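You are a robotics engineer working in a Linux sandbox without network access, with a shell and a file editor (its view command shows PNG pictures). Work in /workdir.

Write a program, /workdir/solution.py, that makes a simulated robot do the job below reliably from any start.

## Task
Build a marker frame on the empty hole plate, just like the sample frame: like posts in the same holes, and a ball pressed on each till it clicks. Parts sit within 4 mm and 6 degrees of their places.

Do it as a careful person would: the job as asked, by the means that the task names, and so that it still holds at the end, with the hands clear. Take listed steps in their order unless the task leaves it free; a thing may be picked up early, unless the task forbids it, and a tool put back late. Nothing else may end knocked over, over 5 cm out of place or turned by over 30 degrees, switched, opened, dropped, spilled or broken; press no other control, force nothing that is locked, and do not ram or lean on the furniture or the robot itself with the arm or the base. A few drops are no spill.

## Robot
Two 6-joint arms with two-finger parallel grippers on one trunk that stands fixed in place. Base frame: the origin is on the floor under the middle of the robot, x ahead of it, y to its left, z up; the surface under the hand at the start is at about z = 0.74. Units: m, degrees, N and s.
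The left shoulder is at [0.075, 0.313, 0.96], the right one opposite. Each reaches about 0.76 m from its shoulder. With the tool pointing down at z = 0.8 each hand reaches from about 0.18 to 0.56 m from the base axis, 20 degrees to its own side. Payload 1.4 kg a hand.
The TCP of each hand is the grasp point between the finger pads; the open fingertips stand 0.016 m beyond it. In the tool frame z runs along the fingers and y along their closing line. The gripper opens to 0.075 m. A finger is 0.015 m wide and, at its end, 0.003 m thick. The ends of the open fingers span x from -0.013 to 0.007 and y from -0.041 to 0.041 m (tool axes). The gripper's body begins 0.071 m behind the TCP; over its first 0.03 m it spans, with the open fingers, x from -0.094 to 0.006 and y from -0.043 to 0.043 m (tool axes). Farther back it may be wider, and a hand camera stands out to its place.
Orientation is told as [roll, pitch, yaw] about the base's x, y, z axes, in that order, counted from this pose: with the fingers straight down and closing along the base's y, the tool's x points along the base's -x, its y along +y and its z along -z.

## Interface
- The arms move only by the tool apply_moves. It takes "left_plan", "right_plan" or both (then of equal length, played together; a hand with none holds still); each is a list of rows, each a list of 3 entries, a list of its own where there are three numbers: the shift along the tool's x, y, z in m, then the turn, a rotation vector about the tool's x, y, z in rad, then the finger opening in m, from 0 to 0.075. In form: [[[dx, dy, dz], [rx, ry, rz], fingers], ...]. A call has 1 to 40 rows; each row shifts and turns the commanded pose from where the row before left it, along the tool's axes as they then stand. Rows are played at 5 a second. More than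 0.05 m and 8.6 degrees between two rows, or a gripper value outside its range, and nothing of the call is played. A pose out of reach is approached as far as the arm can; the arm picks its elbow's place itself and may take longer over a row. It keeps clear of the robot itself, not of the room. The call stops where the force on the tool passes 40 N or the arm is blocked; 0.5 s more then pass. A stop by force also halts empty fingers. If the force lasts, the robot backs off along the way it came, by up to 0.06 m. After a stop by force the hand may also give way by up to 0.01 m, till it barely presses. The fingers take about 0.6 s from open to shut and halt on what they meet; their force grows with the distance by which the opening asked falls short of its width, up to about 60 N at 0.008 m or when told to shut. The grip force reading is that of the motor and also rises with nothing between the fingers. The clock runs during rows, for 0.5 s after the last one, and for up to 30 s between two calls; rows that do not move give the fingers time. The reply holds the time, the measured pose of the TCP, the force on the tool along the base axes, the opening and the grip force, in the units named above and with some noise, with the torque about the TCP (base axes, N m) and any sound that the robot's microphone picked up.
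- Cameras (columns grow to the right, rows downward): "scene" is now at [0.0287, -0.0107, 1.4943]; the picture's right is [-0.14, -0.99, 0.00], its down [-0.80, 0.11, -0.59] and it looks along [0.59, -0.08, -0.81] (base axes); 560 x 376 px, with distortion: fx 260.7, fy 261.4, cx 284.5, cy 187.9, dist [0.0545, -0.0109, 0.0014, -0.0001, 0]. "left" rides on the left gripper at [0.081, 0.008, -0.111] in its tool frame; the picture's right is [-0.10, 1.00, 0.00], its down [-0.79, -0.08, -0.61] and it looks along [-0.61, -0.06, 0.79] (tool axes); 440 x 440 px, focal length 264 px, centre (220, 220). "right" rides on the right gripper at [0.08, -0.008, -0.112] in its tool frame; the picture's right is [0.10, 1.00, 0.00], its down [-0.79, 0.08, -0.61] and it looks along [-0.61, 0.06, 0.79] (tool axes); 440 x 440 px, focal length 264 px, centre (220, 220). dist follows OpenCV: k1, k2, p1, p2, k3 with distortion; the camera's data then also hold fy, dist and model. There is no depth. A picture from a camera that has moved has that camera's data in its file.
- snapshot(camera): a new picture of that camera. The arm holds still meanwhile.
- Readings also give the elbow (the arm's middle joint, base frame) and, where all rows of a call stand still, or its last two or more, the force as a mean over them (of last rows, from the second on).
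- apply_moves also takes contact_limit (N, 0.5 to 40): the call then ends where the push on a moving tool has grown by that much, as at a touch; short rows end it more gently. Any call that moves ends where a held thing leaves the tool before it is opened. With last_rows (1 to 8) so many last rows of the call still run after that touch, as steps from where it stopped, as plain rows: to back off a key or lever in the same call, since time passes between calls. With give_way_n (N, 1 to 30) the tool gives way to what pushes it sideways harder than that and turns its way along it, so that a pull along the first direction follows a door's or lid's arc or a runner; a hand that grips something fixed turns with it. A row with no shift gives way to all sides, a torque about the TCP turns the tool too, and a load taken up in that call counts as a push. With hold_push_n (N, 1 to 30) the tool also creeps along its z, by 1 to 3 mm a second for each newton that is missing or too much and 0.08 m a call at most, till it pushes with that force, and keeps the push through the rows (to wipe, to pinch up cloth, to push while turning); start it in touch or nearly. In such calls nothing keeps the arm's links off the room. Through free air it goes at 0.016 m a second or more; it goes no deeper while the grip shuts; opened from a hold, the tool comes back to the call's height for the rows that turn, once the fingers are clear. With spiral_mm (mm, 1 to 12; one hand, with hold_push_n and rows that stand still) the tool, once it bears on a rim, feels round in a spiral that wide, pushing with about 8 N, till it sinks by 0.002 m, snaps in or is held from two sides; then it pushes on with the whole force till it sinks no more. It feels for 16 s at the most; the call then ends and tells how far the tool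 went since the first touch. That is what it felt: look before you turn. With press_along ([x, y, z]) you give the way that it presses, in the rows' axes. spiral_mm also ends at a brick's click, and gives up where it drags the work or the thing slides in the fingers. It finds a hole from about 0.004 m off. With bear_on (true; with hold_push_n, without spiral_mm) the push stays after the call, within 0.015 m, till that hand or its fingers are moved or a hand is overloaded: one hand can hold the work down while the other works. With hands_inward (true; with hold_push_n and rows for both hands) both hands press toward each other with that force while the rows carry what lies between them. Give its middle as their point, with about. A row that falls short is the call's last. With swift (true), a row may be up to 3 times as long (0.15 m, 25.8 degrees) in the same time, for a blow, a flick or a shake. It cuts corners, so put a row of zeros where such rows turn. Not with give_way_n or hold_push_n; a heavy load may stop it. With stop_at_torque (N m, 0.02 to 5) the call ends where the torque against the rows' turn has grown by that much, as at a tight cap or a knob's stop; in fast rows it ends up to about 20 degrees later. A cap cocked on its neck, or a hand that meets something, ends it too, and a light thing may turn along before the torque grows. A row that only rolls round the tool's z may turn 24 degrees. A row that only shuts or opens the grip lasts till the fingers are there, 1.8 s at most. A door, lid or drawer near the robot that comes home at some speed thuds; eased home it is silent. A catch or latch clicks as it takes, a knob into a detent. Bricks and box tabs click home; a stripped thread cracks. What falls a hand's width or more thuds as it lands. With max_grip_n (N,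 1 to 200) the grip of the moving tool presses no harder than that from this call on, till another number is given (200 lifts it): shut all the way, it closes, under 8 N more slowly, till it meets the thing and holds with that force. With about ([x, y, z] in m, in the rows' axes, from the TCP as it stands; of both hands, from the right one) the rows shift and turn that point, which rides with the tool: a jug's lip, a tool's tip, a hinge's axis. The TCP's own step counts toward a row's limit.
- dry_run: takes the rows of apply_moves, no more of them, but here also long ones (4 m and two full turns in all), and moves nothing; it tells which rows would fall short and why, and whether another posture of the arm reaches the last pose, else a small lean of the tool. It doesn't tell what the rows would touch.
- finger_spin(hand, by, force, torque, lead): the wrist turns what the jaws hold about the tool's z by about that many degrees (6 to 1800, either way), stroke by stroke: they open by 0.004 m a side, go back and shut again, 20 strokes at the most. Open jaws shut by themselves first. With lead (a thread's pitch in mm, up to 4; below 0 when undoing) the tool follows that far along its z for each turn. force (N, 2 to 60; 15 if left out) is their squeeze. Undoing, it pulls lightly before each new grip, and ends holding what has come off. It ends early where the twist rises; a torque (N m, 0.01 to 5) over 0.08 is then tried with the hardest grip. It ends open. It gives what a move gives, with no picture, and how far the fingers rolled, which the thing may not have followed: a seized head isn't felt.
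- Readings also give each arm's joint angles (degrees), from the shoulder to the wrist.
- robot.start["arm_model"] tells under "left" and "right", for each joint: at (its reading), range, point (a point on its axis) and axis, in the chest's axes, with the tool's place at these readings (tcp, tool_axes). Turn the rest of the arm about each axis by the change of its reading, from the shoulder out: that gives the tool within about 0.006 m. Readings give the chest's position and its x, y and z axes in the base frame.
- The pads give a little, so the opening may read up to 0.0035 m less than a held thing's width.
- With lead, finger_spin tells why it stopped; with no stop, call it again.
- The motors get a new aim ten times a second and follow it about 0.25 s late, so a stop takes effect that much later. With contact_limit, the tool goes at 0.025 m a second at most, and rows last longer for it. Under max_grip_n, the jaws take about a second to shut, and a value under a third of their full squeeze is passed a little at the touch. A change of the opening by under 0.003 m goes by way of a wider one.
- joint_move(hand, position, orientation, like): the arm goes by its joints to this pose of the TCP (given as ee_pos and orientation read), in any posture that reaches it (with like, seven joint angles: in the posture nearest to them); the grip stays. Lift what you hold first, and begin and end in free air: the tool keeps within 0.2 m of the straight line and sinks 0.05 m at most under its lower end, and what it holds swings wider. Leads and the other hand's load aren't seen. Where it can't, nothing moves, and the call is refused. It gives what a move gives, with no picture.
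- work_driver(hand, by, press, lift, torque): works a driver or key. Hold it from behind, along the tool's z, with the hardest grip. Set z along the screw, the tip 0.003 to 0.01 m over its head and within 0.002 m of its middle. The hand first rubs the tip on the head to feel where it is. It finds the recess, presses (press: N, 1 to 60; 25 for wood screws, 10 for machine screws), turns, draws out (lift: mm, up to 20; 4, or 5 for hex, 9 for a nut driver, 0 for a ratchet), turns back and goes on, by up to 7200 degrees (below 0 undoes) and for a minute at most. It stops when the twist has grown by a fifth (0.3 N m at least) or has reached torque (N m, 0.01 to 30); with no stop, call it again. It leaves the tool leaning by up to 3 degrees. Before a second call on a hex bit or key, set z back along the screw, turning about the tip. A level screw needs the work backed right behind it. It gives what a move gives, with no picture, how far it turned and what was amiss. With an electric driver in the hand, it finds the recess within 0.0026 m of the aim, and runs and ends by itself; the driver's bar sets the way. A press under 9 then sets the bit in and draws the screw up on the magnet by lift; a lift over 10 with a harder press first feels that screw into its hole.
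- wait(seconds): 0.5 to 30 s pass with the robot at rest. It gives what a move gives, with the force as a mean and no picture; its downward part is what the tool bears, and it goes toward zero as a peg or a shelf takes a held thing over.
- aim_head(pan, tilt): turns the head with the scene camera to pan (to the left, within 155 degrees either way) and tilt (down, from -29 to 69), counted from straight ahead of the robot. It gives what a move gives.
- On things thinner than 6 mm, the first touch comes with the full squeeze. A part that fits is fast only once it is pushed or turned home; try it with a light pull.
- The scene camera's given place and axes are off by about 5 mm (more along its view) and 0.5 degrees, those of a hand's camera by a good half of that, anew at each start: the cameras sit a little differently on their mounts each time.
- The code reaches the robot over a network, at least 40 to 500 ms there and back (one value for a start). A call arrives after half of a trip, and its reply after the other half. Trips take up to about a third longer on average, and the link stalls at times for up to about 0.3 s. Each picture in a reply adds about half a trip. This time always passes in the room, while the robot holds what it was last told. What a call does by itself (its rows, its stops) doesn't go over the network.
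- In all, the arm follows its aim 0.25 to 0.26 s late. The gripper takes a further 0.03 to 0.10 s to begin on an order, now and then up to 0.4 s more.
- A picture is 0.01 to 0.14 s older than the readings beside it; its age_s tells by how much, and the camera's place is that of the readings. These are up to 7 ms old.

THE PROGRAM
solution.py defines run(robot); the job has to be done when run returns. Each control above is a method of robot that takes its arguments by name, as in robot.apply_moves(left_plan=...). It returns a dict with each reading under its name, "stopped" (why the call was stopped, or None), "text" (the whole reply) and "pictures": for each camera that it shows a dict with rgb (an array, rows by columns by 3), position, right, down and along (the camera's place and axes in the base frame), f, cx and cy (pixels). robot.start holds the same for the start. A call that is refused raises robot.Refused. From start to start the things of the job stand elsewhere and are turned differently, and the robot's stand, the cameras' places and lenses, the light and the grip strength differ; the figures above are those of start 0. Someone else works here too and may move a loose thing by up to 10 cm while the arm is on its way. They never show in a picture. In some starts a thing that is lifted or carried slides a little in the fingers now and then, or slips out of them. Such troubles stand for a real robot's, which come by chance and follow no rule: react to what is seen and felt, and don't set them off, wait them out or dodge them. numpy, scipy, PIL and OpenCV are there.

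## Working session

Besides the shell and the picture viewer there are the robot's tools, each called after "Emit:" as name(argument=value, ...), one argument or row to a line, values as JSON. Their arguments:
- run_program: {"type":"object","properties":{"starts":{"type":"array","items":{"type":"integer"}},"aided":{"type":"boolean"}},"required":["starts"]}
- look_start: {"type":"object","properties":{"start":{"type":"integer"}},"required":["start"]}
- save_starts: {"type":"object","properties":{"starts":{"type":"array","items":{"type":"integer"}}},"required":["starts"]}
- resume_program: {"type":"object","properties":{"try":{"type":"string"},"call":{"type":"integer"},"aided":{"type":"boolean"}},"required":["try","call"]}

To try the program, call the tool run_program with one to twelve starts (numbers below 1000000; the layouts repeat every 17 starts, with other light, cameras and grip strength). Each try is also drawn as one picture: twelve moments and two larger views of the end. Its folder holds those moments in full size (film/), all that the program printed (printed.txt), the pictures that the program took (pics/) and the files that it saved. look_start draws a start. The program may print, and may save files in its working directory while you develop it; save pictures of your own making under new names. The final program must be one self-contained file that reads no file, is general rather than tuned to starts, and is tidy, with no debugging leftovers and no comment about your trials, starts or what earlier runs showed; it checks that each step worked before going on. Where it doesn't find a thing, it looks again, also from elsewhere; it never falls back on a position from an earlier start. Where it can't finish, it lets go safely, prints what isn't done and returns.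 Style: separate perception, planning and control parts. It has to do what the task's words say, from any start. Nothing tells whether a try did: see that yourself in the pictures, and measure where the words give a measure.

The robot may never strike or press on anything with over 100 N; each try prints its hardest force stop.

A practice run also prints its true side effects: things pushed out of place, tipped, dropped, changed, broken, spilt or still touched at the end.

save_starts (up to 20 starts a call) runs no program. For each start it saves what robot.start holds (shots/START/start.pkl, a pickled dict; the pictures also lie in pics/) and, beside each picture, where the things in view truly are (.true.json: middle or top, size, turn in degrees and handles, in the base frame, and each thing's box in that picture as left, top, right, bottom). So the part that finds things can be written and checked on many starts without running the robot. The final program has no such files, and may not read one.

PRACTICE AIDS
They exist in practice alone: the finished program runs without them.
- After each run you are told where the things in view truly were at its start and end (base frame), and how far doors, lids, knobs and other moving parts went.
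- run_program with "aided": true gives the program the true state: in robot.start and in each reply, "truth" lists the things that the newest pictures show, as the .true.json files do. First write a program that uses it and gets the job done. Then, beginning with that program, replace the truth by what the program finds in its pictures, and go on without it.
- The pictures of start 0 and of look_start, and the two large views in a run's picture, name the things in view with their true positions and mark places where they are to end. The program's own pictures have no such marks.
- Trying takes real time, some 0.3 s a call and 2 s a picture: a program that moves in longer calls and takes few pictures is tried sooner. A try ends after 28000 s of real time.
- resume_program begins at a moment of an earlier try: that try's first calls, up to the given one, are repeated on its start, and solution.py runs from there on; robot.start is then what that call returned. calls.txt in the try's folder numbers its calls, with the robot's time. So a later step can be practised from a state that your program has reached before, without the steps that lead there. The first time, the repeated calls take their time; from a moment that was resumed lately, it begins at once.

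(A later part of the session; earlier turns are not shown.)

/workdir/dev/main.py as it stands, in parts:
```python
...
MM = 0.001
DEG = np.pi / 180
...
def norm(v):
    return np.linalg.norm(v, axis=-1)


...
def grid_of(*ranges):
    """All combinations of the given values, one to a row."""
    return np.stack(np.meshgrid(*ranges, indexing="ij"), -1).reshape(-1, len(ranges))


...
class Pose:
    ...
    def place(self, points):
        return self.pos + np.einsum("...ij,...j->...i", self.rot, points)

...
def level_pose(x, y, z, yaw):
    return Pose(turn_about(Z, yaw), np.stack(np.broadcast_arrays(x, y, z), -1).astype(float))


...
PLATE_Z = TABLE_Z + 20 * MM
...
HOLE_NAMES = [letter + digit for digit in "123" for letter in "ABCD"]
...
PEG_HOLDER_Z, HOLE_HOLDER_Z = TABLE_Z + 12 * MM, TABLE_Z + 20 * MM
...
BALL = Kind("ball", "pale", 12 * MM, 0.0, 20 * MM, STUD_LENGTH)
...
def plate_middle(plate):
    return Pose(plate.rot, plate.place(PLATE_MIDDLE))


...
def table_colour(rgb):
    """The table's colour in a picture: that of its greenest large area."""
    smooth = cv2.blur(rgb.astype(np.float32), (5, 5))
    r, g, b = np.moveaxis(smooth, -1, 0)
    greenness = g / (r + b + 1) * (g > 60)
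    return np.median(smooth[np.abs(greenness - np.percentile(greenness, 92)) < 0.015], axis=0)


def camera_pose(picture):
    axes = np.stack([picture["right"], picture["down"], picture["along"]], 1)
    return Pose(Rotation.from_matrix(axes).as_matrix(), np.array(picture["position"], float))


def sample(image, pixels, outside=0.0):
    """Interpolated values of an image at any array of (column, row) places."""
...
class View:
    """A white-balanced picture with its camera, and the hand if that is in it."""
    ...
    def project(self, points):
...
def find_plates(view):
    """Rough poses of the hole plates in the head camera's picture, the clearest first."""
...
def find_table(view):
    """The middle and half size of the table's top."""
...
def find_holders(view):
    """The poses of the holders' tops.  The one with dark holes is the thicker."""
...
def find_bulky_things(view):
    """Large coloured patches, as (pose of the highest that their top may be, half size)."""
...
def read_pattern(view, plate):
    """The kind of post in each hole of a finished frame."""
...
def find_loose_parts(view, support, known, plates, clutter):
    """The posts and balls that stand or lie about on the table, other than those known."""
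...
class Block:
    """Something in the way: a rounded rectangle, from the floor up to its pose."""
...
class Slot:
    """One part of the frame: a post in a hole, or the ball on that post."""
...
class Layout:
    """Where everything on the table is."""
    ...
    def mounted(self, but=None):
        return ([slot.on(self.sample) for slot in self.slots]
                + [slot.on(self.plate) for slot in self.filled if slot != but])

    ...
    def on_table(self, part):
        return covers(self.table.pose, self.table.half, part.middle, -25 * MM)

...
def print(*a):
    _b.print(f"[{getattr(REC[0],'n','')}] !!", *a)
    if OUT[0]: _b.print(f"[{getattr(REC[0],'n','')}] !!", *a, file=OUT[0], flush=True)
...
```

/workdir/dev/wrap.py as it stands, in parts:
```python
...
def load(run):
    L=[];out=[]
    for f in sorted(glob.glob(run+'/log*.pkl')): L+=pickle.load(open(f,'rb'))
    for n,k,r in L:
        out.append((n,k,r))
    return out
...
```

Emit:
save_starts(
  starts=[215,216,217,218,219,220,221,222,223,224,225,226,227,228,229,230,231,232,233,234],
)

```text
shots/215: start.pkl, pics/000_scene.true.json, pics/000_right.true.json, pics/000_left.true.json
shots/216: start.pkl, pics/000_scene.true.json, pics/000_right.true.json, pics/000_left.true.json
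shots/217: start.pkl, pics/000_scene.true.json, pics/000_right.true.json, pics/000_left.true.json
shots/218: start.pkl, pics/000_scene.true.json, pics/000_right.true.json, pics/000_left.true.json
shots/219: start.pkl, pics/000_scene.true.json, pics/000_right.true.json, pics/000_left.true.json
shots/220: start.pkl, pics/000_scene.true.json, pics/000_right.true.json, pics/000_left.true.json
shots/221: start.pkl, pics/000_scene.true.json, pics/000_right.true.json, pics/000_left.true.json
shots/222: start.pkl, pics/000_scene.true.json, pics/000_right.true.json, pics/000_left.true.json
shots/223: start.pkl, pics/000_scene.true.json, pics/000_right.true.json, pics/000_left.true.json
shots/224: start.pkl, pics/000_scene.true.json, pics/000_right.true.json, pics/000_left.true.json
shots/225: start.pkl, pics/000_scene.true.json, pics/000_right.true.json, pics/000_left.true.json
shots/226: start.pkl, pics/000_scene.true.json, pics/000_right.true.json, pics/000_left.true.json
shots/227: start.pkl, pics/000_scene.true.json, pics/000_right.true.json, pics/000_left.true.json
shots/228: start.pkl, pics/000_scene.true.json, pics/000_right.true.json, pics/000_left.true.json
shots/229: start.pkl, pics/000_scene.true.json, pics/000_right.true.json, pics/000_left.true.json
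shots/230: start.pkl, pics/000_scene.true.json, pics/000_right.true.json, pics/000_left.true.json
shots/231: start.pkl, pics/000_scene.true.json, pics/000_right.true.json, pics/000_left.true.json
shots/232: start.pkl, pics/000_scene.true.json, pics/000_right.true.json, pics/000_left.true.json
shots/233: start.pkl, pics/000_scene.true.json, pics/000_right.true.json, pics/000_left.true.json
shots/234: start.pkl, pics/000_scene.true.json, pics/000_right.true.json, pics/000_left.true.json
```

Emit:
save_starts(
  starts=[235,236,237,238,239,240,241,242,243,244,245,246,247,248,249,250,251,252,253,254],
)

```text
shots/235: start.pkl, pics/000_scene.true.json, pics/000_right.true.json, pics/000_left.true.json
shots/236: start.pkl, pics/000_scene.true.json, pics/000_right.true.json, pics/000_left.true.json
shots/237: start.pkl, pics/000_scene.true.json, pics/000_right.true.json, pics/000_left.true.json
shots/238: start.pkl, pics/000_scene.true.json, pics/000_right.true.json, pics/000_left.true.json
shots/239: start.pkl, pics/000_scene.true.json, pics/000_right.true.json, pics/000_left.true.json
shots/240: start.pkl, pics/000_scene.true.json, pics/000_right.true.json, pics/000_left.true.json
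shots/241: start.pkl, pics/000_scene.true.json, pics/000_right.true.json, pics/000_left.true.json
shots/242: start.pkl, pics/000_scene.true.json, pics/000_right.true.json, pics/000_left.true.json
shots/243: start.pkl, pics/000_scene.true.json, pics/000_right.true.json, pics/000_left.true.json
shots/244: start.pkl, pics/000_scene.true.json, pics/000_right.true.json, pics/000_left.true.json
shots/245: start.pkl, pics/000_scene.true.json, pics/000_right.true.json, pics/000_left.true.json
shots/246: start.pkl, pics/000_scene.true.json, pics/000_right.true.json, pics/000_left.true.json
shots/247: start.pkl, pics/000_scene.true.json, pics/000_right.true.json, pics/000_left.true.json
shots/248: start.pkl, pics/000_scene.true.json, pics/000_right.true.json, pics/000_left.true.json
shots/249: start.pkl, pics/000_scene.true.json, pics/000_right.true.json, pics/000_left.true.json
shots/250: start.pkl, pics/000_scene.true.json, pics/000_right.true.json, pics/000_left.true.json
shots/251: start.pkl, pics/000_scene.true.json, pics/000_right.true.json, pics/000_left.true.json
shots/252: start.pkl, pics/000_scene.true.json, pics/000_right.true.json, pics/000_left.true.json
shots/253: start.pkl, pics/000_scene.true.json, pics/000_right.true.json, pics/000_left.true.json
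shots/254: start.pkl, pics/000_scene.true.json, pics/000_right.true.json, pics/000_left.true.json
```

Emit:
save_starts(
  starts=[255,256,257,258,259,260,261,262,263,264,265,266,267,268,269,270,271,272,273,274],
)

```text
shots/255: start.pkl, pics/000_scene.true.json, pics/000_right.true.json, pics/000_left.true.json
shots/256: start.pkl, pics/000_scene.true.json, pics/000_right.true.json, pics/000_left.true.json
shots/257: start.pkl, pics/000_scene.true.json, pics/000_right.true.json, pics/000_left.true.json
shots/258: start.pkl, pics/000_scene.true.json, pics/000_right.true.json, pics/000_left.true.json
shots/259: start.pkl, pics/000_scene.true.json, pics/000_right.true.json, pics/000_left.true.json
shots/260: start.pkl, pics/000_scene.true.json, pics/000_right.true.json, pics/000_left.true.json
shots/261: start.pkl, pics/000_scene.true.json, pics/000_right.true.json, pics/000_left.true.json
shots/262: start.pkl, pics/000_scene.true.json, pics/000_right.true.json, pics/000_left.true.json
shots/263: start.pkl, pics/000_scene.true.json, pics/000_right.true.json, pics/000_left.true.json
shots/264: start.pkl, pics/000_scene.true.json, pics/000_right.true.json, pics/000_left.true.json
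shots/265: start.pkl, pics/000_scene.true.json, pics/000_right.true.json, pics/000_left.true.json
shots/266: start.pkl, pics/000_scene.true.json, pics/000_right.true.json, pics/000_left.true.json
shots/267: start.pkl, pics/000_scene.true.json, pics/000_right.true.json, pics/000_left.true.json
shots/268: start.pkl, pics/000_scene.true.json, pics/000_right.true.json, pics/000_left.true.json
shots/269: start.pkl, pics/000_scene.true.json, pics/000_right.true.json, pics/000_left.true.json
shots/270: start.pkl, pics/000_scene.true.json, pics/000_right.true.json, pics/000_left.true.json
shots/271: start.pkl, pics/000_scene.true.json, pics/000_right.true.json, pics/000_left.true.json
shots/272: start.pkl, pics/000_scene.true.json, pics/000_right.true.json, pics/000_left.true.json
shots/273: start.pkl, pics/000_scene.true.json, pics/000_right.true.json, pics/000_left.true.json
shots/274: start.pkl, pics/000_scene.true.json, pics/000_right.true.json, pics/000_left.true.json
```

Emit:
save_starts(
  starts=[285,302,319,336,353,370,387,404,291,308,325,342,359,292,309,326,343,290,307,324],
)

```text
shots/285: start.pkl, pics/000_scene.true.json, pics/000_right.true.json, pics/000_left.true.json
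shots/302: start.pkl, pics/000_scene.true.json, pics/000_right.true.json, pics/000_left.true.json
shots/319: start.pkl, pics/000_scene.true.json, pics/000_right.true.json, pics/000_left.true.json
shots/336: start.pkl, pics/000_scene.true.json, pics/000_right.true.json, pics/000_left.true.json
shots/353: start.pkl, pics/000_scene.true.json, pics/000_right.true.json, pics/000_left.true.json
shots/370: start.pkl, pics/000_scene.true.json, pics/000_right.true.json, pics/000_left.true.json
shots/387: start.pkl, pics/000_scene.true.json, pics/000_right.true.json, pics/000_left.true.json
shots/404: start.pkl, pics/000_scene.true.json, pics/000_right.true.json, pics/000_left.true.json
shots/291: start.pkl, pics/000_scene.true.json, pics/000_right.true.json, pics/000_left.true.json
shots/308: start.pkl, pics/000_scene.true.json, pics/000_right.true.json, pics/000_left.true.json
shots/325: start.pkl, pics/000_scene.true.json, pics/000_right.true.json, pics/000_left.true.json
shots/342: start.pkl, pics/000_scene.true.json, pics/000_right.true.json, pics/000_left.true.json
shots/359: start.pkl, pics/000_scene.true.json, pics/000_right.true.json, pics/000_left.true.json
shots/292: start.pkl, pics/000_scene.true.json, pics/000_right.true.json, pics/000_left.true.json
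shots/309: start.pkl, pics/000_scene.true.json, pics/000_right.true.json, pics/000_left.true.json
shots/326: start.pkl, pics/000_scene.true.json, pics/000_right.true.json, pics/000_left.true.json
shots/343: start.pkl, pics/000_scene.true.json, pics/000_right.true.json, pics/000_left.true.json
shots/290: start.pkl, pics/000_scene.true.json, pics/000_right.true.json, pics/000_left.true.json
shots/307: start.pkl, pics/000_scene.true.json, pics/000_right.true.json, pics/000_left.true.json
shots/324: start.pkl, pics/000_scene.true.json, pics/000_right.true.json, pics/000_left.true.json
```

Emit:
save_starts(
  starts=[421,438,455,472,489,506,376,393,410,427,360,377,394,411,341,358,375,296,313,330],
)

```text
shots/421: start.pkl, pics/000_scene.true.json, pics/000_right.true.json, pics/000_left.true.json
shots/438: start.pkl, pics/000_scene.true.json, pics/000_right.true.json, pics/000_left.true.json
shots/455: start.pkl, pics/000_scene.true.json, pics/000_right.true.json, pics/000_left.true.json
shots/472: start.pkl, pics/000_scene.true.json, pics/000_right.true.json, pics/000_left.true.json
shots/489: start.pkl, pics/000_scene.true.json, pics/000_right.true.json, pics/000_left.true.json
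shots/506: start.pkl, pics/000_scene.true.json, pics/000_right.true.json, pics/000_left.true.json
shots/376: start.pkl, pics/000_scene.true.json, pics/000_right.true.json, pics/000_left.true.json
shots/393: start.pkl, pics/000_scene.true.json, pics/000_right.true.json, pics/000_left.true.json
shots/410: start.pkl, pics/000_scene.true.json, pics/000_right.true.json, pics/000_left.true.json
shots/427: start.pkl, pics/000_scene.true.json, pics/000_right.true.json, pics/000_left.true.json
shots/360: start.pkl, pics/000_scene.true.json, pics/000_right.true.json, pics/000_left.true.json
shots/377: start.pkl, pics/000_scene.true.json, pics/000_right.true.json, pics/000_left.true.json
shots/394: start.pkl, pics/000_scene.true.json, pics/000_right.true.json, pics/000_left.true.json
shots/411: start.pkl, pics/000_scene.true.json, pics/000_right.true.json, pics/000_left.true.json
shots/341: start.pkl, pics/000_scene.true.json, pics/000_right.true.json, pics/000_left.true.json
shots/358: start.pkl, pics/000_scene.true.json, pics/000_right.true.json, pics/000_left.true.json
shots/375: start.pkl, pics/000_scene.true.json, pics/000_right.true.json, pics/000_left.true.json
shots/296: start.pkl, pics/000_scene.true.json, pics/000_right.true.json, pics/000_left.true.json
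shots/313: start.pkl, pics/000_scene.true.json, pics/000_right.true.json, pics/000_left.true.json
shots/330: start.pkl, pics/000_scene.true.json, pics/000_right.true.json, pics/000_left.true.json
```

```bash
cd /workdir; ls shots | wc -l; cat > dev/t_all.py <<'E'
"""t_all.py [part of n] : head perception on all saved starts"""
import sys,pickle,json,glob;sys.path.insert(0,'/workdir/dev')
from main import *
from builtins import print
from multiprocessing import Pool
cv2.setNumThreads(1)
WANT={0:'short',3:'short',5:'mediu',11:'mediu',8:'long ',10:'long '}
def one(i):
    s=pickle.load(open(f'/workdir/shots/{i}/start.pkl','rb'));P=s['pictures']['scene'];T=json.load(open(f'/workdir/shots/{i}/pics/000_scene.true.json'))['things']
    v=View(P,camera_pose(P),table_colour(P['rgb']))
    tp=[t for t in T if t['name']=='hole plate'][0]
    top=level_pose(*tp['centre'][:2],PLATE_Z,tp['yaw']*DEG)
    pts=top.place(grid_of(np.linspace(-85,85,12),np.linspace(-60,60,9),[0])*MM)
    c=sample(v.rgb,v.project(pts));light=c.mean(-1);k=np.argsort(light)[int(len(light)*0.7)]
    sheen=light[k]
    pl=sorted(((p,read_pattern(v,p)) for p in find_plates(v)),key=lambda f:len(f[1]))
    bad=[]
    if len(pl)<2: bad.append('plates %d'%len(pl))
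    else:
        e=norm(plate_middle(pl[0][0]).pos[:2]-top.pos[:2]);a=abs((pl[0][0].yaw-top.yaw+np.pi)%(2*np.pi)-np.pi)
        if e>0.03 or a>4*DEG:bad.append('pose %.0f %.0f'%(e*1e3,a/DEG))
        if pl[0][1]:bad.append('empty has %d'%len(pl[0][1]))
        if {h:k.name[:5] for h,k in pl[1][1].items()}!=WANT:bad.append('pattern %s'%{HOLE_NAMES[h]:k.name[0] for h,k in pl[1][1].items()})
    ho=find_holders(v)
    for t in T:
        if t['name'].endswith('holder'):
            m=[h for h in ho if norm(h.pos[:2]-t['centre'][:2])<0.03]
            if not m:bad.append('no '+t['name'])
            elif abs(m[0].pos[2]-(HOLE_HOLDER_Z if 'post' in t['name'] else PEG_HOLDER_Z))>1e-3:bad.append('height '+t['name'])
    if len(pl)==2 and pl[1][1]:
        slots = tuple(Slot(kind, hole, post) for hole, post in pl[1][1].items() for kind in (post, BALL))
        lay=Layout(Block(*find_table(v)),pl[0][0],pl[1][0],slots,holders=tuple(ho),clutter=tuple(find_bulky_things(v)))
        parts=[p for p in find_loose_parts(v,lay.support,lay.mounted(),lay.plates,lay.clutter) if lay.on_table(p)]
        off=top.pos-plate_middle(pl[0][0]).pos
        TT=[t for t in T if t['name'].endswith(('post','ball'))]
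        for t in TT:
            if not any(t['name'].endswith(p.kind.name) and norm((p.middle+off)[:2]-t['centre'][:2])<0.02 for p in parts):bad.append('missed %s %s'%(t['name'],t['centre'][:2]))
        ph=[p for p in parts if not any(t['name'].endswith(p.kind.name) and norm((p.middle+off)[:2]-t['centre'][:2])<0.02 for t in TT)]
        if ph:bad.append('phantoms '+' '.join('%s(%.0f,%.0f,%.0f)'%(p.kind.name[0],*p.origin*1e3) for p in ph))
    return i,sheen,c[k],bad
if __name__=='__main__':
    ids=[int(a) for a in sys.argv[1:]] or sorted(int(f.split('/')[-1]) for f in glob.glob('/workdir/shots/*'))
    R=Pool(2).map(one,ids)
    for i,sh,c,bad in R:
        if bad:print(i,i%17,'sheen %.2f'%sh,'; '.join(bad))
    print('top sheen',[(i,round(float(sh),2),np.round(c,2).tolist()) for i,sh,c,b in sorted(R,key=lambda r:-r[1])[:8]])
E
time OMP_NUM_THREADS=1 python3 dev/t_all.py 2>&1 | cut -c1-420
```

```text
177
1 1 sheen 0.30 plates 1; no ball holder
2 2 sheen 0.35 pattern {'A1': 's', 'D1': 's', 'B2': 'm', 'C3': 'l', 'D3': 'm'}; no post holder; missed short post [0.57, 0.095]; missed long post [0.467, 0.237]; missed marker ball [0.509, -0.316]; missed marker ball [0.574, -0.276]; phantoms b(480,-187,772) b(260,501,760) b(236,487,760) b(616,462,760)
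3 3 sheen 0.33 no ball holder; missed marker ball [0.433, -0.402]; phantoms b(235,-529,760)
4 4 sheen 0.33 no ball holder; missed marker ball [0.459, -0.132]; phantoms b(478,-43,760) b(514,-35,760) b(452,-496,760) b(521,-437,760) b(618,-317,760)
5 5 sheen 0.32 pattern {'A1': 's', 'D1': 's', 'B2': 'm', 'C3': 'l', 'D3': 'm'}; no post holder; missed medium post [0.437, 0.329]; missed medium post [0.498, 0.354]; missed long post [0.472, 0.274]; missed long post [0.485, 0.314]; missed marker ball [0.614, -0.2]; missed marker ball [0.629, -0.154]; phantoms b(461,-76,760) b(473,164,780) b(494,-70,760) b(244,-472,760) b(218,-455,760) b(666,-279,760)
6 6 sheen 0.28 pose 46 91; no post holder; missed short post [0.62, 0.238]; missed short post [0.408, 0.008]; missed medium post [0.472, 0.288]; missed medium post [0.508, 0.342]; missed marker ball [0.43, 0.166]; missed marker ball [0.487, -0.288]; missed marker ball [0.555, -0.268]; missed marker ball [0.401, 0.066]; missed marker ball [0.538, -0.133]; missed marker ball [0.622, -0.127]; phantoms s(412,8,755) m(515
7 7 sheen 0.35 no post holder; missed medium post [0.524, 0.222]; missed medium post [0.587, 0.24]; missed long post [0.569, 0.202]; phantoms b(581,191,760)
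8 8 sheen 0.27 no ball holder; missed marker ball [0.626, -0.274]; missed marker ball [0.564, -0.375]; missed marker ball [0.521, -0.249]; phantoms b(207,-498,760)
9 9 sheen 0.31 pattern {'A1': 's', 'B2': 'm', 'A3': 'l', 'C3': 'l'}; no post holder; no ball holder; missed medium post [0.515, 0.251]; missed medium post [0.561, 0.297]; missed long post [0.568, 0.213]; missed long post [0.564, 0.255]; missed marker ball [0.44, -0.18]; missed marker ball [0.56, -0.212]; phantoms b(482,-67,760) b(217,512,760) b(250,-470,760)
12 12 sheen 0.38 pose 54 90; pattern {'A1': 's', 'D1': 's', 'B2': 'm', 'C3': 'l', 'D3': 'm'}; missed short post [0.678, 0.21]; missed short post [0.646, -0.076]; missed medium post [0.39, 0.235]; missed medium post [0.455, 0.247]; missed long post [0.413, 0.174]; missed long post [0.434, 0.21]; missed marker ball [0.453, -0.37]; missed marker ball [0.406, -0.133]; missed marker ball [0.647, -0.268]; missed marker bal
13 13 sheen 0.43 no ball holder; missed medium post [0.471, 0.317]; phantoms b(487,-68,760) b(626,-394,760)
14 14 sheen 0.31 no ball holder; phantoms b(260,-534,760)
17 0 sheen 0.29 no ball holder; missed marker ball [0.518, -0.107]; missed marker ball [0.636, -0.2]; phantoms b(472,-86,760) b(447,191,780) b(243,-505,760) b(558,-503,760)
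18 1 sheen 0.36 no ball holder; missed marker ball [0.642, -0.282]; missed marker ball [0.483, -0.352]; phantoms b(241,-533,760) b(377,-39,780) b(339,-65,780)
19 2 sheen 0.35 plates 1; no ball holder; no post holder
20 3 sheen 0.37 no ball holder; missed marker ball [0.454, -0.274]; missed marker ball [0.433, -0.402]
22 5 sheen 0.32 phantoms b(474,13,780)
23 6 sheen 0.40 pose 47 91; pattern {'D1': 's', 'B2': 'm', 'A3': 'l', 'C3': 'l', 'D3': 'm'}; no post holder; no ball holder; missed short post [0.62, 0.238]; missed short post [0.408, 0.008]; missed medium post [0.472, 0.288]; missed medium post [0.508, 0.342]; missed long post [0.532, 0.261]; missed long post [0.52, 0.301]; missed marker ball [0.43, 0.166]; missed marker ball [0.487, -0.288]; missed marker ball [0.5
26 9 sheen 0.32 plates 1; no ball holder
27 10 sheen 0.29 no post holder; missed long post [0.471, 0.285]; phantoms b(214,484,760) b(254,528,760) b(234,507,760)
28 11 sheen 0.26 missed short post [0.386, 0.403]; missed long post [0.45, 0.273]
30 13 sheen 0.44 pattern {'A1': 's', 'D1': 's', 'B2': 'm', 'A3': 'l', 'C3': 'l'}; no ball holder; missed marker ball [0.426, -0.156]; missed marker ball [0.646, -0.054]; phantoms b(488,-43,760) b(213,-402,760)
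31 14 sheen 0.27 no ball holder; missed marker ball [0.644, -0.28]; phantoms b(540,-280,760) b(523,-321,760) b(307,-517,760) b(243,-474,760) b(269,-495,760)
35 1 sheen 0.34 missed marker ball [0.642, -0.282]; phantoms b(227,-527,760) b(494,127,780)
36 2 sheen 0.35 no post holder; no ball holder; missed long post [0.467, 0.237]; missed long post [0.449, 0.275]; missed marker ball [0.574, -0.276]; phantoms l(449,228,755) b(461,-111,760) b(484,153,760) b(230,521,760) b(224,-513,760) b(643,-362,760) b(700,418,760)
37 3 sheen 0.34 no ball holder; missed marker ball [0.608, -0.431]; missed marker ball [0.433, -0.402]
39 5 sheen 0.42 plates 1; no post holder
41 7 sheen 0.36 no post holder; missed medium post [0.524, 0.222]; missed medium post [0.587, 0.24]; missed long post [0.569, 0.202]; phantoms b(524,236,760)
42 8 sheen 0.33 pose 55 89; pattern {'D1': 's', 'C3': 'l', 'D3': 'm'}; no post holder; no ball holder; missed short post [0.44, 0.317]; missed medium post [0.474, 0.198]; missed long post [0.494, 0.135]; missed long post [0.517, 0.171]; missed marker ball [0.419, -0.054]; missed marker ball [0.435, -0.255]; missed marker ball [0.626, -0.274]; missed marker ball [0.447, -0.19]; missed marker ball [0.521, -0.249]; phan
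43 9 sheen 0.33 plates 1; no ball holder
45 11 sheen 0.24 missed medium post [0.414, 0.349]; phantoms b(238,503,760) b(262,519,760)
46 12 sheen 0.30 no ball holder; missed short post [0.678, 0.21]; missed long post [0.434, 0.21]; missed marker ball [0.647, -0.268]; missed marker ball [0.485, -0.168]; phantoms b(546,202,760) b(475,-146,760) b(510,-149,760) b(581,199,760) b(668,-432,760) b(301,512,760)
47 13 sheen 0.43 no ball holder; missed marker ball [0.418, -0.22]; phantoms b(268,-482,760) b(294,33,780) b(240,-467,760) b(465,258,780) b(312,76,780)
48 14 sheen 0.26 plates 1; no ball holder
50 16 sheen 0.25 no ball holder; missed marker ball [0.617, -0.163]; missed marker ball [0.452, -0.285]; phantoms b(218,-467,760)
51 0 sheen 0.29 no ball holder; missed marker ball [0.636, -0.2]; missed marker ball [0.532, -0.297]; phantoms b(216,-538,760) b(554,-135,760)
52 1 sheen 0.36 missed marker ball [0.642, -0.282]; missed marker ball [0.483, -0.352]; phantoms b(218,-524,760)
53 2 sheen 0.33 plates 1
54 3 sheen 0.35 no ball holder; missed marker ball [0.454, -0.274]; missed marker ball [0.433, -0.402]
56 5 sheen 0.42 plates 0; no ball holder
115 13 sheen 0.37 pattern {'A1': 's', 'B2': 'm', 'A3': 'l'}; no ball holder; missed short post [0.534, 0.266]; missed marker ball [0.426, -0.156]; missed marker ball [0.646, -0.054]; phantoms b(385,-134,760) b(415,-128,760) b(543,258,760) b(842,-8,780) b(452,-17,760) b(231,531,760) b(452,-129,760)
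132 13 sheen 0.37 plates 1; no ball holder
149 13 sheen 0.44 no ball holder; missed medium post [0.471, 0.317]; phantoms b(490,-57,760) b(538,224,760) b(243,521,760)
166 13 sheen 0.42 no ball holder; missed marker ball [0.418, -0.22]; phantoms b(472,-78,760) b(247,-456,760) b(218,-436,760)
183 13 sheen 0.40 pattern {'A1': 's', 'B2': 'm', 'A3': 'l', 'C3': 'l'}; no ball holder; missed marker ball [0.426, -0.156]; phantoms b(371,-136,760) b(790,-27,780) b(434,-15,760) b(284,41,780) b(829,-10,780)
200 13 sheen 0.43 no ball holder; phantoms b(484,-64,760) b(262,-460,760) b(304,76,780) b(282,32,780) b(212,-436,760) b(236,-450,760) b(326,10,780)
201 14 sheen 0.27 no ball holder; missed marker ball [0.422, -0.374]; missed marker ball [0.644, -0.28]; missed marker ball [0.528, -0.238]
204 0 sheen 0.27 plates 1; no post holder
205 1 sheen 0.27 plates 1; no ball holder
206 2 sheen 0.38 plates 1; no ball holder
207 3 sheen 0.32 no ball holder; missed marker ball [0.608, -0.431]; missed marker ball [0.454, -0.274]
209 5 sheen 0.41 pattern {'D1': 's', 'C3': 'l', 'D3': 'm'}; no ball holder; no post holder; missed long post [0.472, 0.274]; missed long post [0.485, 0.314]; missed marker ball [0.429, -0.232]; missed marker ball [0.614, -0.2]; missed marker ball [0.491, -0.281]; phantoms b(452,-126,760) b(460,120,780) b(638,-371,760) b(528,486,760) b(661,347,760)
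210 6 sheen 0.40 pose 48 91; pattern {'D1': 's', 'B2': 'm', 'A3': 'l', 'C3': 'l', 'D3': 'm'}; no ball holder; no post holder; missed short post [0.62, 0.238]; missed short post [0.408, 0.008]; missed medium post [0.472, 0.288]; missed medium post [0.508, 0.342]; missed long post [0.532, 0.261]; missed long post [0.52, 0.301]; missed marker ball [0.487, -0.288]; missed marker ball [0.555, -0.268]; missed marker ball [
211 7 sheen 0.37 missed marker ball [0.525, -0.106]; missed marker ball [0.586, -0.145]; missed marker ball [0.636, -0.232]; phantoms b(614,-294,760) b(464,-114,760)
212 8 sheen 0.35 no ball holder; missed marker ball [0.626, -0.274]; missed marker ball [0.564, -0.375]; missed marker ball [0.521, -0.249]; phantoms b(498,160,780)
213 9 sheen 0.33 pattern {'A1': 's', 'B2': 'm', 'A3': 'l', 'C3': 'l'}; no ball holder; missed marker ball [0.44, -0.18]; phantoms b(466,-56,760)
215 11 sheen 0.26 no ball holder; missed marker ball [0.601, -0.063]; missed marker ball [0.523, -0.055]; missed marker ball [0.634, -0.116]; missed marker ball [0.413, -0.179]; phantoms b(262,-462,760) b(496,-51,760) b(234,-446,760) b(638,-394,760)
217 13 sheen 0.36 plates 1; no ball holder
218 14 sheen 0.27 no ball holder; missed marker ball [0.422, -0.374]; missed marker ball [0.644, -0.28]; missed marker ball [0.528, -0.238]; phantoms b(228,-505,760) b(677,-533,760)
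219 15 sheen 0.40 phantoms b(428,210,780) b(912,391,760) b(495,212,780)
220 16 sheen 0.25 no ball holder; missed marker ball [0.617, -0.163]; phantoms b(235,-468,760)
222 1 sheen 0.31 no ball holder; missed marker ball [0.483, -0.352]; missed marker ball [0.52, -0.195]; phantoms b(469,-231,760) b(468,-263,760) b(697,-442,760)
223 2 sheen 0.31 plates 1; no post holder; no ball holder
224 3 sheen 0.33 no ball holder; missed marker ball [0.433, -0.402]; phantoms b(232,-538,760)
226 5 sheen 0.27 phantoms b(481,295,780)
227 6 sheen 0.42 plates 0; no post holder; no ball holder
230 9 sheen 0.34 no ball holder; missed marker ball [0.56, -0.212]; phantoms b(458,-108,760)
232 11 sheen 0.24 missed long post [0.432, 0.311]
233 12 sheen 0.29 no ball holder; missed marker ball [0.485, -0.168]; missed marker ball [0.424, -0.227]
234 13 sheen 0.39 plates 1; no ball holder
235 14 sheen 0.26 no ball holder; missed marker ball [0.422, -0.374]; missed marker ball [0.644, -0.28]; missed marker ball [0.528, -0.238]; phantoms b(216,-461,760)
236 15 sheen 0.32 missed medium post [0.514, 0.319]; phantoms b(214,527,760)
237 16 sheen 0.39 no ball holder; missed marker ball [0.631, -0.291]; phantoms b(208,-423,760) b(230,-442,760)
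239 1 sheen 0.27 pattern {'A1': 's', 'D1': 's', 'B2': 'm', 'A3': 'l', 'C3': 'l'}; no ball holder; missed marker ball [0.483, -0.352]; missed marker ball [0.52, -0.195]; phantoms m(796,-187,760) m(714,-260,746) b(216,-524,760) b(661,-511,760)
240 2 sheen 0.40 no ball holder; missed marker ball [0.618, -0.139]; missed marker ball [0.446, -0.214]; phantoms b(234,-514,760) b(500,-94,760) b(243,503,760) b(573,-472,760) b(302,-39,780)
241 3 sheen 0.30 no ball holder; phantoms m(715,-236,755)
243 5 sheen 0.30 plates 1; no post holder
244 6 sheen 0.26 no post holder; missed short post [0.62, 0.238]; phantoms b(216,511,760) b(239,536,760)
246 8 sheen 0.27 phantoms b(520,153,780)
247 9 sheen 0.31 no ball holder; missed marker ball [0.56, -0.212]; phantoms b(244,-498,760)
249 11 sheen 0.26 missed short post [0.386, 0.403]; phantoms b(232,536,760)
250 12 sheen 0.33 pose 41 91; pattern {'D1': 's', 'B2': 'm', 'A3': 'l', 'C3': 'l', 'D3': 'm'}; no post holder; missed short post [0.678, 0.21]; missed short post [0.646, -0.076]; missed medium post [0.39, 0.235]; missed long post [0.413, 0.174]; missed marker ball [0.453, -0.37]; missed marker ball [0.406, -0.133]; missed marker ball [0.647, -0.268]; missed marker ball [0.485, -0.168]; missed marker ball [0.507, -0.3
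251 13 sheen 0.36 plates 1; no ball holder
252 14 sheen 0.34 no ball holder; missed marker ball [0.644, -0.28]; phantoms b(732,-514,760)
256 1 sheen 0.32 no ball holder; missed marker ball [0.642, -0.282]; missed marker ball [0.427, -0.373]; missed marker ball [0.483, -0.352]; phantoms b(212,-478,760)
257 2 sheen 0.40 no ball holder; missed marker ball [0.509, -0.316]; phantoms b(314,55,780) b(481,-155,760) b(310,6,780) b(358,2,780)
258 3 sheen 0.37 no ball holder; missed marker ball [0.433, -0.402]
260 5 sheen 0.40 plates 1; no post holder
261 6 sheen 0.32 no ball holder; missed marker ball [0.538, -0.133]; missed marker ball [0.622, -0.127]; phantoms b(274,-468,760) b(244,-450,760)
262 7 sheen 0.32 no post holder; missed medium post [0.524, 0.222]; missed medium post [0.587, 0.24]; missed long post [0.569, 0.202]
263 8 sheen 0.26 no ball holder; missed marker ball [0.626, -0.274]; missed marker ball [0.564, -0.375]; phantoms b(238,-524,760)
264 9 sheen 0.32 pattern {'A1': 's', 'B2': 'm', 'A3': 'l'}; no ball holder; phantoms b(495,-32,760) b(486,-110,760) b(468,-204,760) b(218,-409,760) b(558,198,780)
265 10 sheen 0.30 no ball holder; missed marker ball [0.499, -0.127]; missed marker ball [0.651, -0.205]; phantoms b(205,-505,760) b(553,-459,760)
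266 11 sheen 0.25 missed short post [0.386, 0.403]; phantoms l(692,550,746) b(229,521,760)
267 12 sheen 0.38 pose 47 91; missed short post [0.678, 0.21]; missed short post [0.646, -0.076]; missed medium post [0.39, 0.235]; missed medium post [0.455, 0.247]; missed long post [0.413, 0.174]; missed long post [0.434, 0.21]; missed marker ball [0.453, -0.37]; missed marker ball [0.406, -0.133]; missed marker ball [0.647, -0.268]; missed marker ball [0.485, -0.168]; missed marker ball [0.507, -0.355]; missed ma
268 13 sheen 0.44 no ball holder; missed short post [0.534, 0.266]; phantoms b(492,-67,760) b(218,504,760) b(239,531,760) b(274,-450,760) b(312,86,780) b(290,43,780) b(245,-439,760) b(334,23,780)
269 14 sheen 0.25 no ball holder; missed marker ball [0.422, -0.374]; missed marker ball [0.644, -0.28]; missed marker ball [0.528, -0.238]
271 16 sheen 0.27 no ball holder; missed marker ball [0.617, -0.163]; missed marker ball [0.452, -0.285]
272 0 sheen 0.31 no ball holder; missed marker ball [0.636, -0.2]; missed marker ball [0.409, -0.27]; missed marker ball [0.532, -0.297]; phantoms b(501,-116,760)
273 1 sheen 0.28 no ball holder; missed marker ball [0.642, -0.282]; missed marker ball [0.427, -0.373]; missed marker ball [0.483, -0.352]
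274 2 sheen 0.35 pattern {'A1': 's', 'D1': 's', 'B2': 'm', 'C3': 'l', 'D3': 'm'}; missed short post [0.57, 0.095]; missed long post [0.467, 0.237]; missed marker ball [0.509, -0.316]; missed marker ball [0.574, -0.276]; phantoms b(261,478,760) b(500,-180,772) b(213,445,760) b(236,466,760) b(300,-45,780)
285 13 sheen 0.40 no ball holder; missed medium post [0.471, 0.317]; missed marker ball [0.418, -0.22]; phantoms b(283,528,760) b(260,-476,760) b(285,35,780) b(304,80,780) b(329,14,780) b(265,-10,780)
290 1 sheen 0.29 pattern {'A1': 's', 'B2': 'm', 'A3': 'l'}; no ball holder; missed marker ball [0.52, -0.195]; phantoms s(718,-198,760) b(557,127,780) b(671,-478,760)
291 2 sheen 0.33 plates 1
292 3 sheen 0.34 no ball holder; missed marker ball [0.608, -0.431]; missed marker ball [0.433, -0.402]
296 7 sheen 0.36 no post holder; missed medium post [0.524, 0.222]; missed medium post [0.587, 0.24]; missed long post [0.569, 0.202]; phantoms b(212,499,760) b(232,524,760) b(568,188,760)
302 13 sheen 0.38 plates 1; no ball holder; no post holder
307 1 sheen 0.36 no ball holder; missed marker ball [0.642, -0.282]; missed marker ball [0.483, -0.352]; phantoms b(210,-467,760) b(232,-492,760)
308 2 sheen 0.36 no ball holder; missed marker ball [0.618, -0.139]; missed marker ball [0.446, -0.214]; phantoms b(218,-476,760) b(579,-482,760)
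309 3 sheen 0.32 no ball holder; missed marker ball [0.454, -0.274]; missed marker ball [0.433, -0.402]
313 7 sheen 0.37 missed marker ball [0.586, -0.145]; missed marker ball [0.636, -0.232]; phantoms b(467,-128,760) b(212,-484,760) b(680,-364,760)
319 13 sheen 0.39 no ball holder; missed short post [0.534, 0.266]; missed marker ball [0.426, -0.156]; phantoms b(488,-60,760) b(252,533,760) b(230,506,760)
324 1 sheen 0.27 pattern {'A1': 's', 'B2': 'm', 'A3': 'l', 'C3': 'l'}; no ball holder; missed marker ball [0.52, -0.195]; phantoms b(228,-523,760) b(689,-394,760)
325 2 sheen 0.32 plates 1; no ball holder
326 3 sheen 0.31 no ball holder; missed marker ball [0.454, -0.274]
330 7 sheen 0.37 no post holder; missed medium post [0.587, 0.24]; phantoms b(353,-27,780) b(354,23,780)
336 13 sheen 0.42 no ball holder; missed marker ball [0.418, -0.22]; phantoms b(482,-75,760) b(455,269,780) b(233,-447,760) b(302,90,780) b(284,47,780) b(346,69,780)
341 1 sheen 0.30 missed marker ball [0.642, -0.282]; phantoms b(227,-507,760)
342 2 sheen 0.33 plates 1
343 3 sheen 0.32 no ball holder
353 13 sheen 0.43 no ball holder; no post holder; missed marker ball [0.426, -0.156]; phantoms b(484,-60,760) b(482,-249,760) b(513,-250,760) b(549,-249,760) b(480,-143,760) b(383,233,760)
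358 1 sheen 0.29 no ball holder; missed marker ball [0.642, -0.282]; missed marker ball [0.427, -0.373]; missed marker ball [0.483, -0.352]; phantoms b(542,135,780)
359 2 sheen 0.34 no ball holder; missed long post [0.467, 0.237]; missed long post [0.449, 0.275]; missed marker ball [0.618, -0.139]; missed marker ball [0.49, 0.125]; missed marker ball [0.574, -0.276]; phantoms b(258,502,760) b(572,-483,760) b(608,-437,760) b(228,-498,760)
360 3 sheen 0.31 no ball holder; phantoms b(254,-524,760) b(229,-504,760) b(500,-214,760)
370 13 sheen 0.47 phantoms b(290,38,780)
375 1 sheen 0.30 no ball holder; missed marker ball [0.642, -0.282]; missed marker ball [0.483, -0.352]; missed marker ball [0.52, -0.195]
376 2 sheen 0.40 no ball holder; missed medium post [0.432, 0.313]; missed marker ball [0.509, -0.316]; phantoms b(453,-138,760) b(542,202,760) b(301,510,760)
377 3 sheen 0.38 no ball holder; no post holder; missed medium post [0.406, 0.101]; missed marker ball [0.433, -0.402]; phantoms b(400,154,760) b(429,147,760) b(398,128,760) b(386,49,760) b(390,74,760) b(418,45,760) b(453,38,760) b(387,101,760)
387 13 sheen 0.41 no ball holder; missed marker ball [0.418, -0.22]; phantoms b(260,-484,760) b(211,-450,760) b(237,-465,760) b(710,-314,760)
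393 2 sheen 0.39 plates 1
394 3 sheen 0.35 no ball holder; missed marker ball [0.608, -0.431]; phantoms b(218,-522,760)
404 13 sheen 0.36 plates 1; no ball holder
410 2 sheen 0.43 missed marker ball [0.509, -0.316]; phantoms b(308,4,780) b(302,-41,780)
411 3 sheen 0.37 no ball holder; missed marker ball [0.608, -0.431]; phantoms b(548,-257,760) b(230,-478,760) b(284,-529,760) b(256,-505,760)
421 13 sheen 0.46 no ball holder; no post holder; missed marker ball [0.418, -0.22]; phantoms b(479,-78,760) b(475,-133,760) b(381,246,760) b(252,-16,780) b(412,236,760) b(453,226,760)
427 2 sheen 0.37 missed marker ball [0.509, -0.316]; missed marker ball [0.574, -0.276]; phantoms b(274,527,760) b(247,504,760)
438 13 sheen 0.46 no post holder; no ball holder; missed medium post [0.471, 0.317]; missed marker ball [0.418, -0.22]; phantoms b(483,-82,760) b(546,212,760) b(256,-462,760) b(258,521,760) b(236,499,760)
455 13 sheen 0.41 no ball holder; missed marker ball [0.418, -0.22]; phantoms b(250,-474,760) b(217,-451,760)
472 13 sheen 0.38 plates 1
489 13 sheen 0.41 no ball holder; missed marker ball [0.418, -0.22]; phantoms b(293,39,780) b(464,260,780) b(624,-411,760)
506 13 sheen 0.39 missed short post [0.534, 0.266]; missed long post [0.447, 0.236]; phantoms b(214,510,760) b(236,534,760)
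top sheen [(370, 0.47, [0.46000000834465027, 0.46000000834465027, 0.49000000953674316]), (421, 0.46, [0.46000000834465027, 0.46000000834465027, 0.4699999988079071]), (438, 0.46, [0.4399999976158142, 0.44999998807907104, 0.4699999988079071]), (149, 0.44, [0.4399999976158142, 0.4300000071525574, 0.46000000834465027]), (30, 0.44, [0.4300000071525574, 0.4300000071525574, 0.44999998807907104]), (268, 0.44, [0.430000007152
real	3m51.624s
user	7m20.046s
sys	0m3.870s
```

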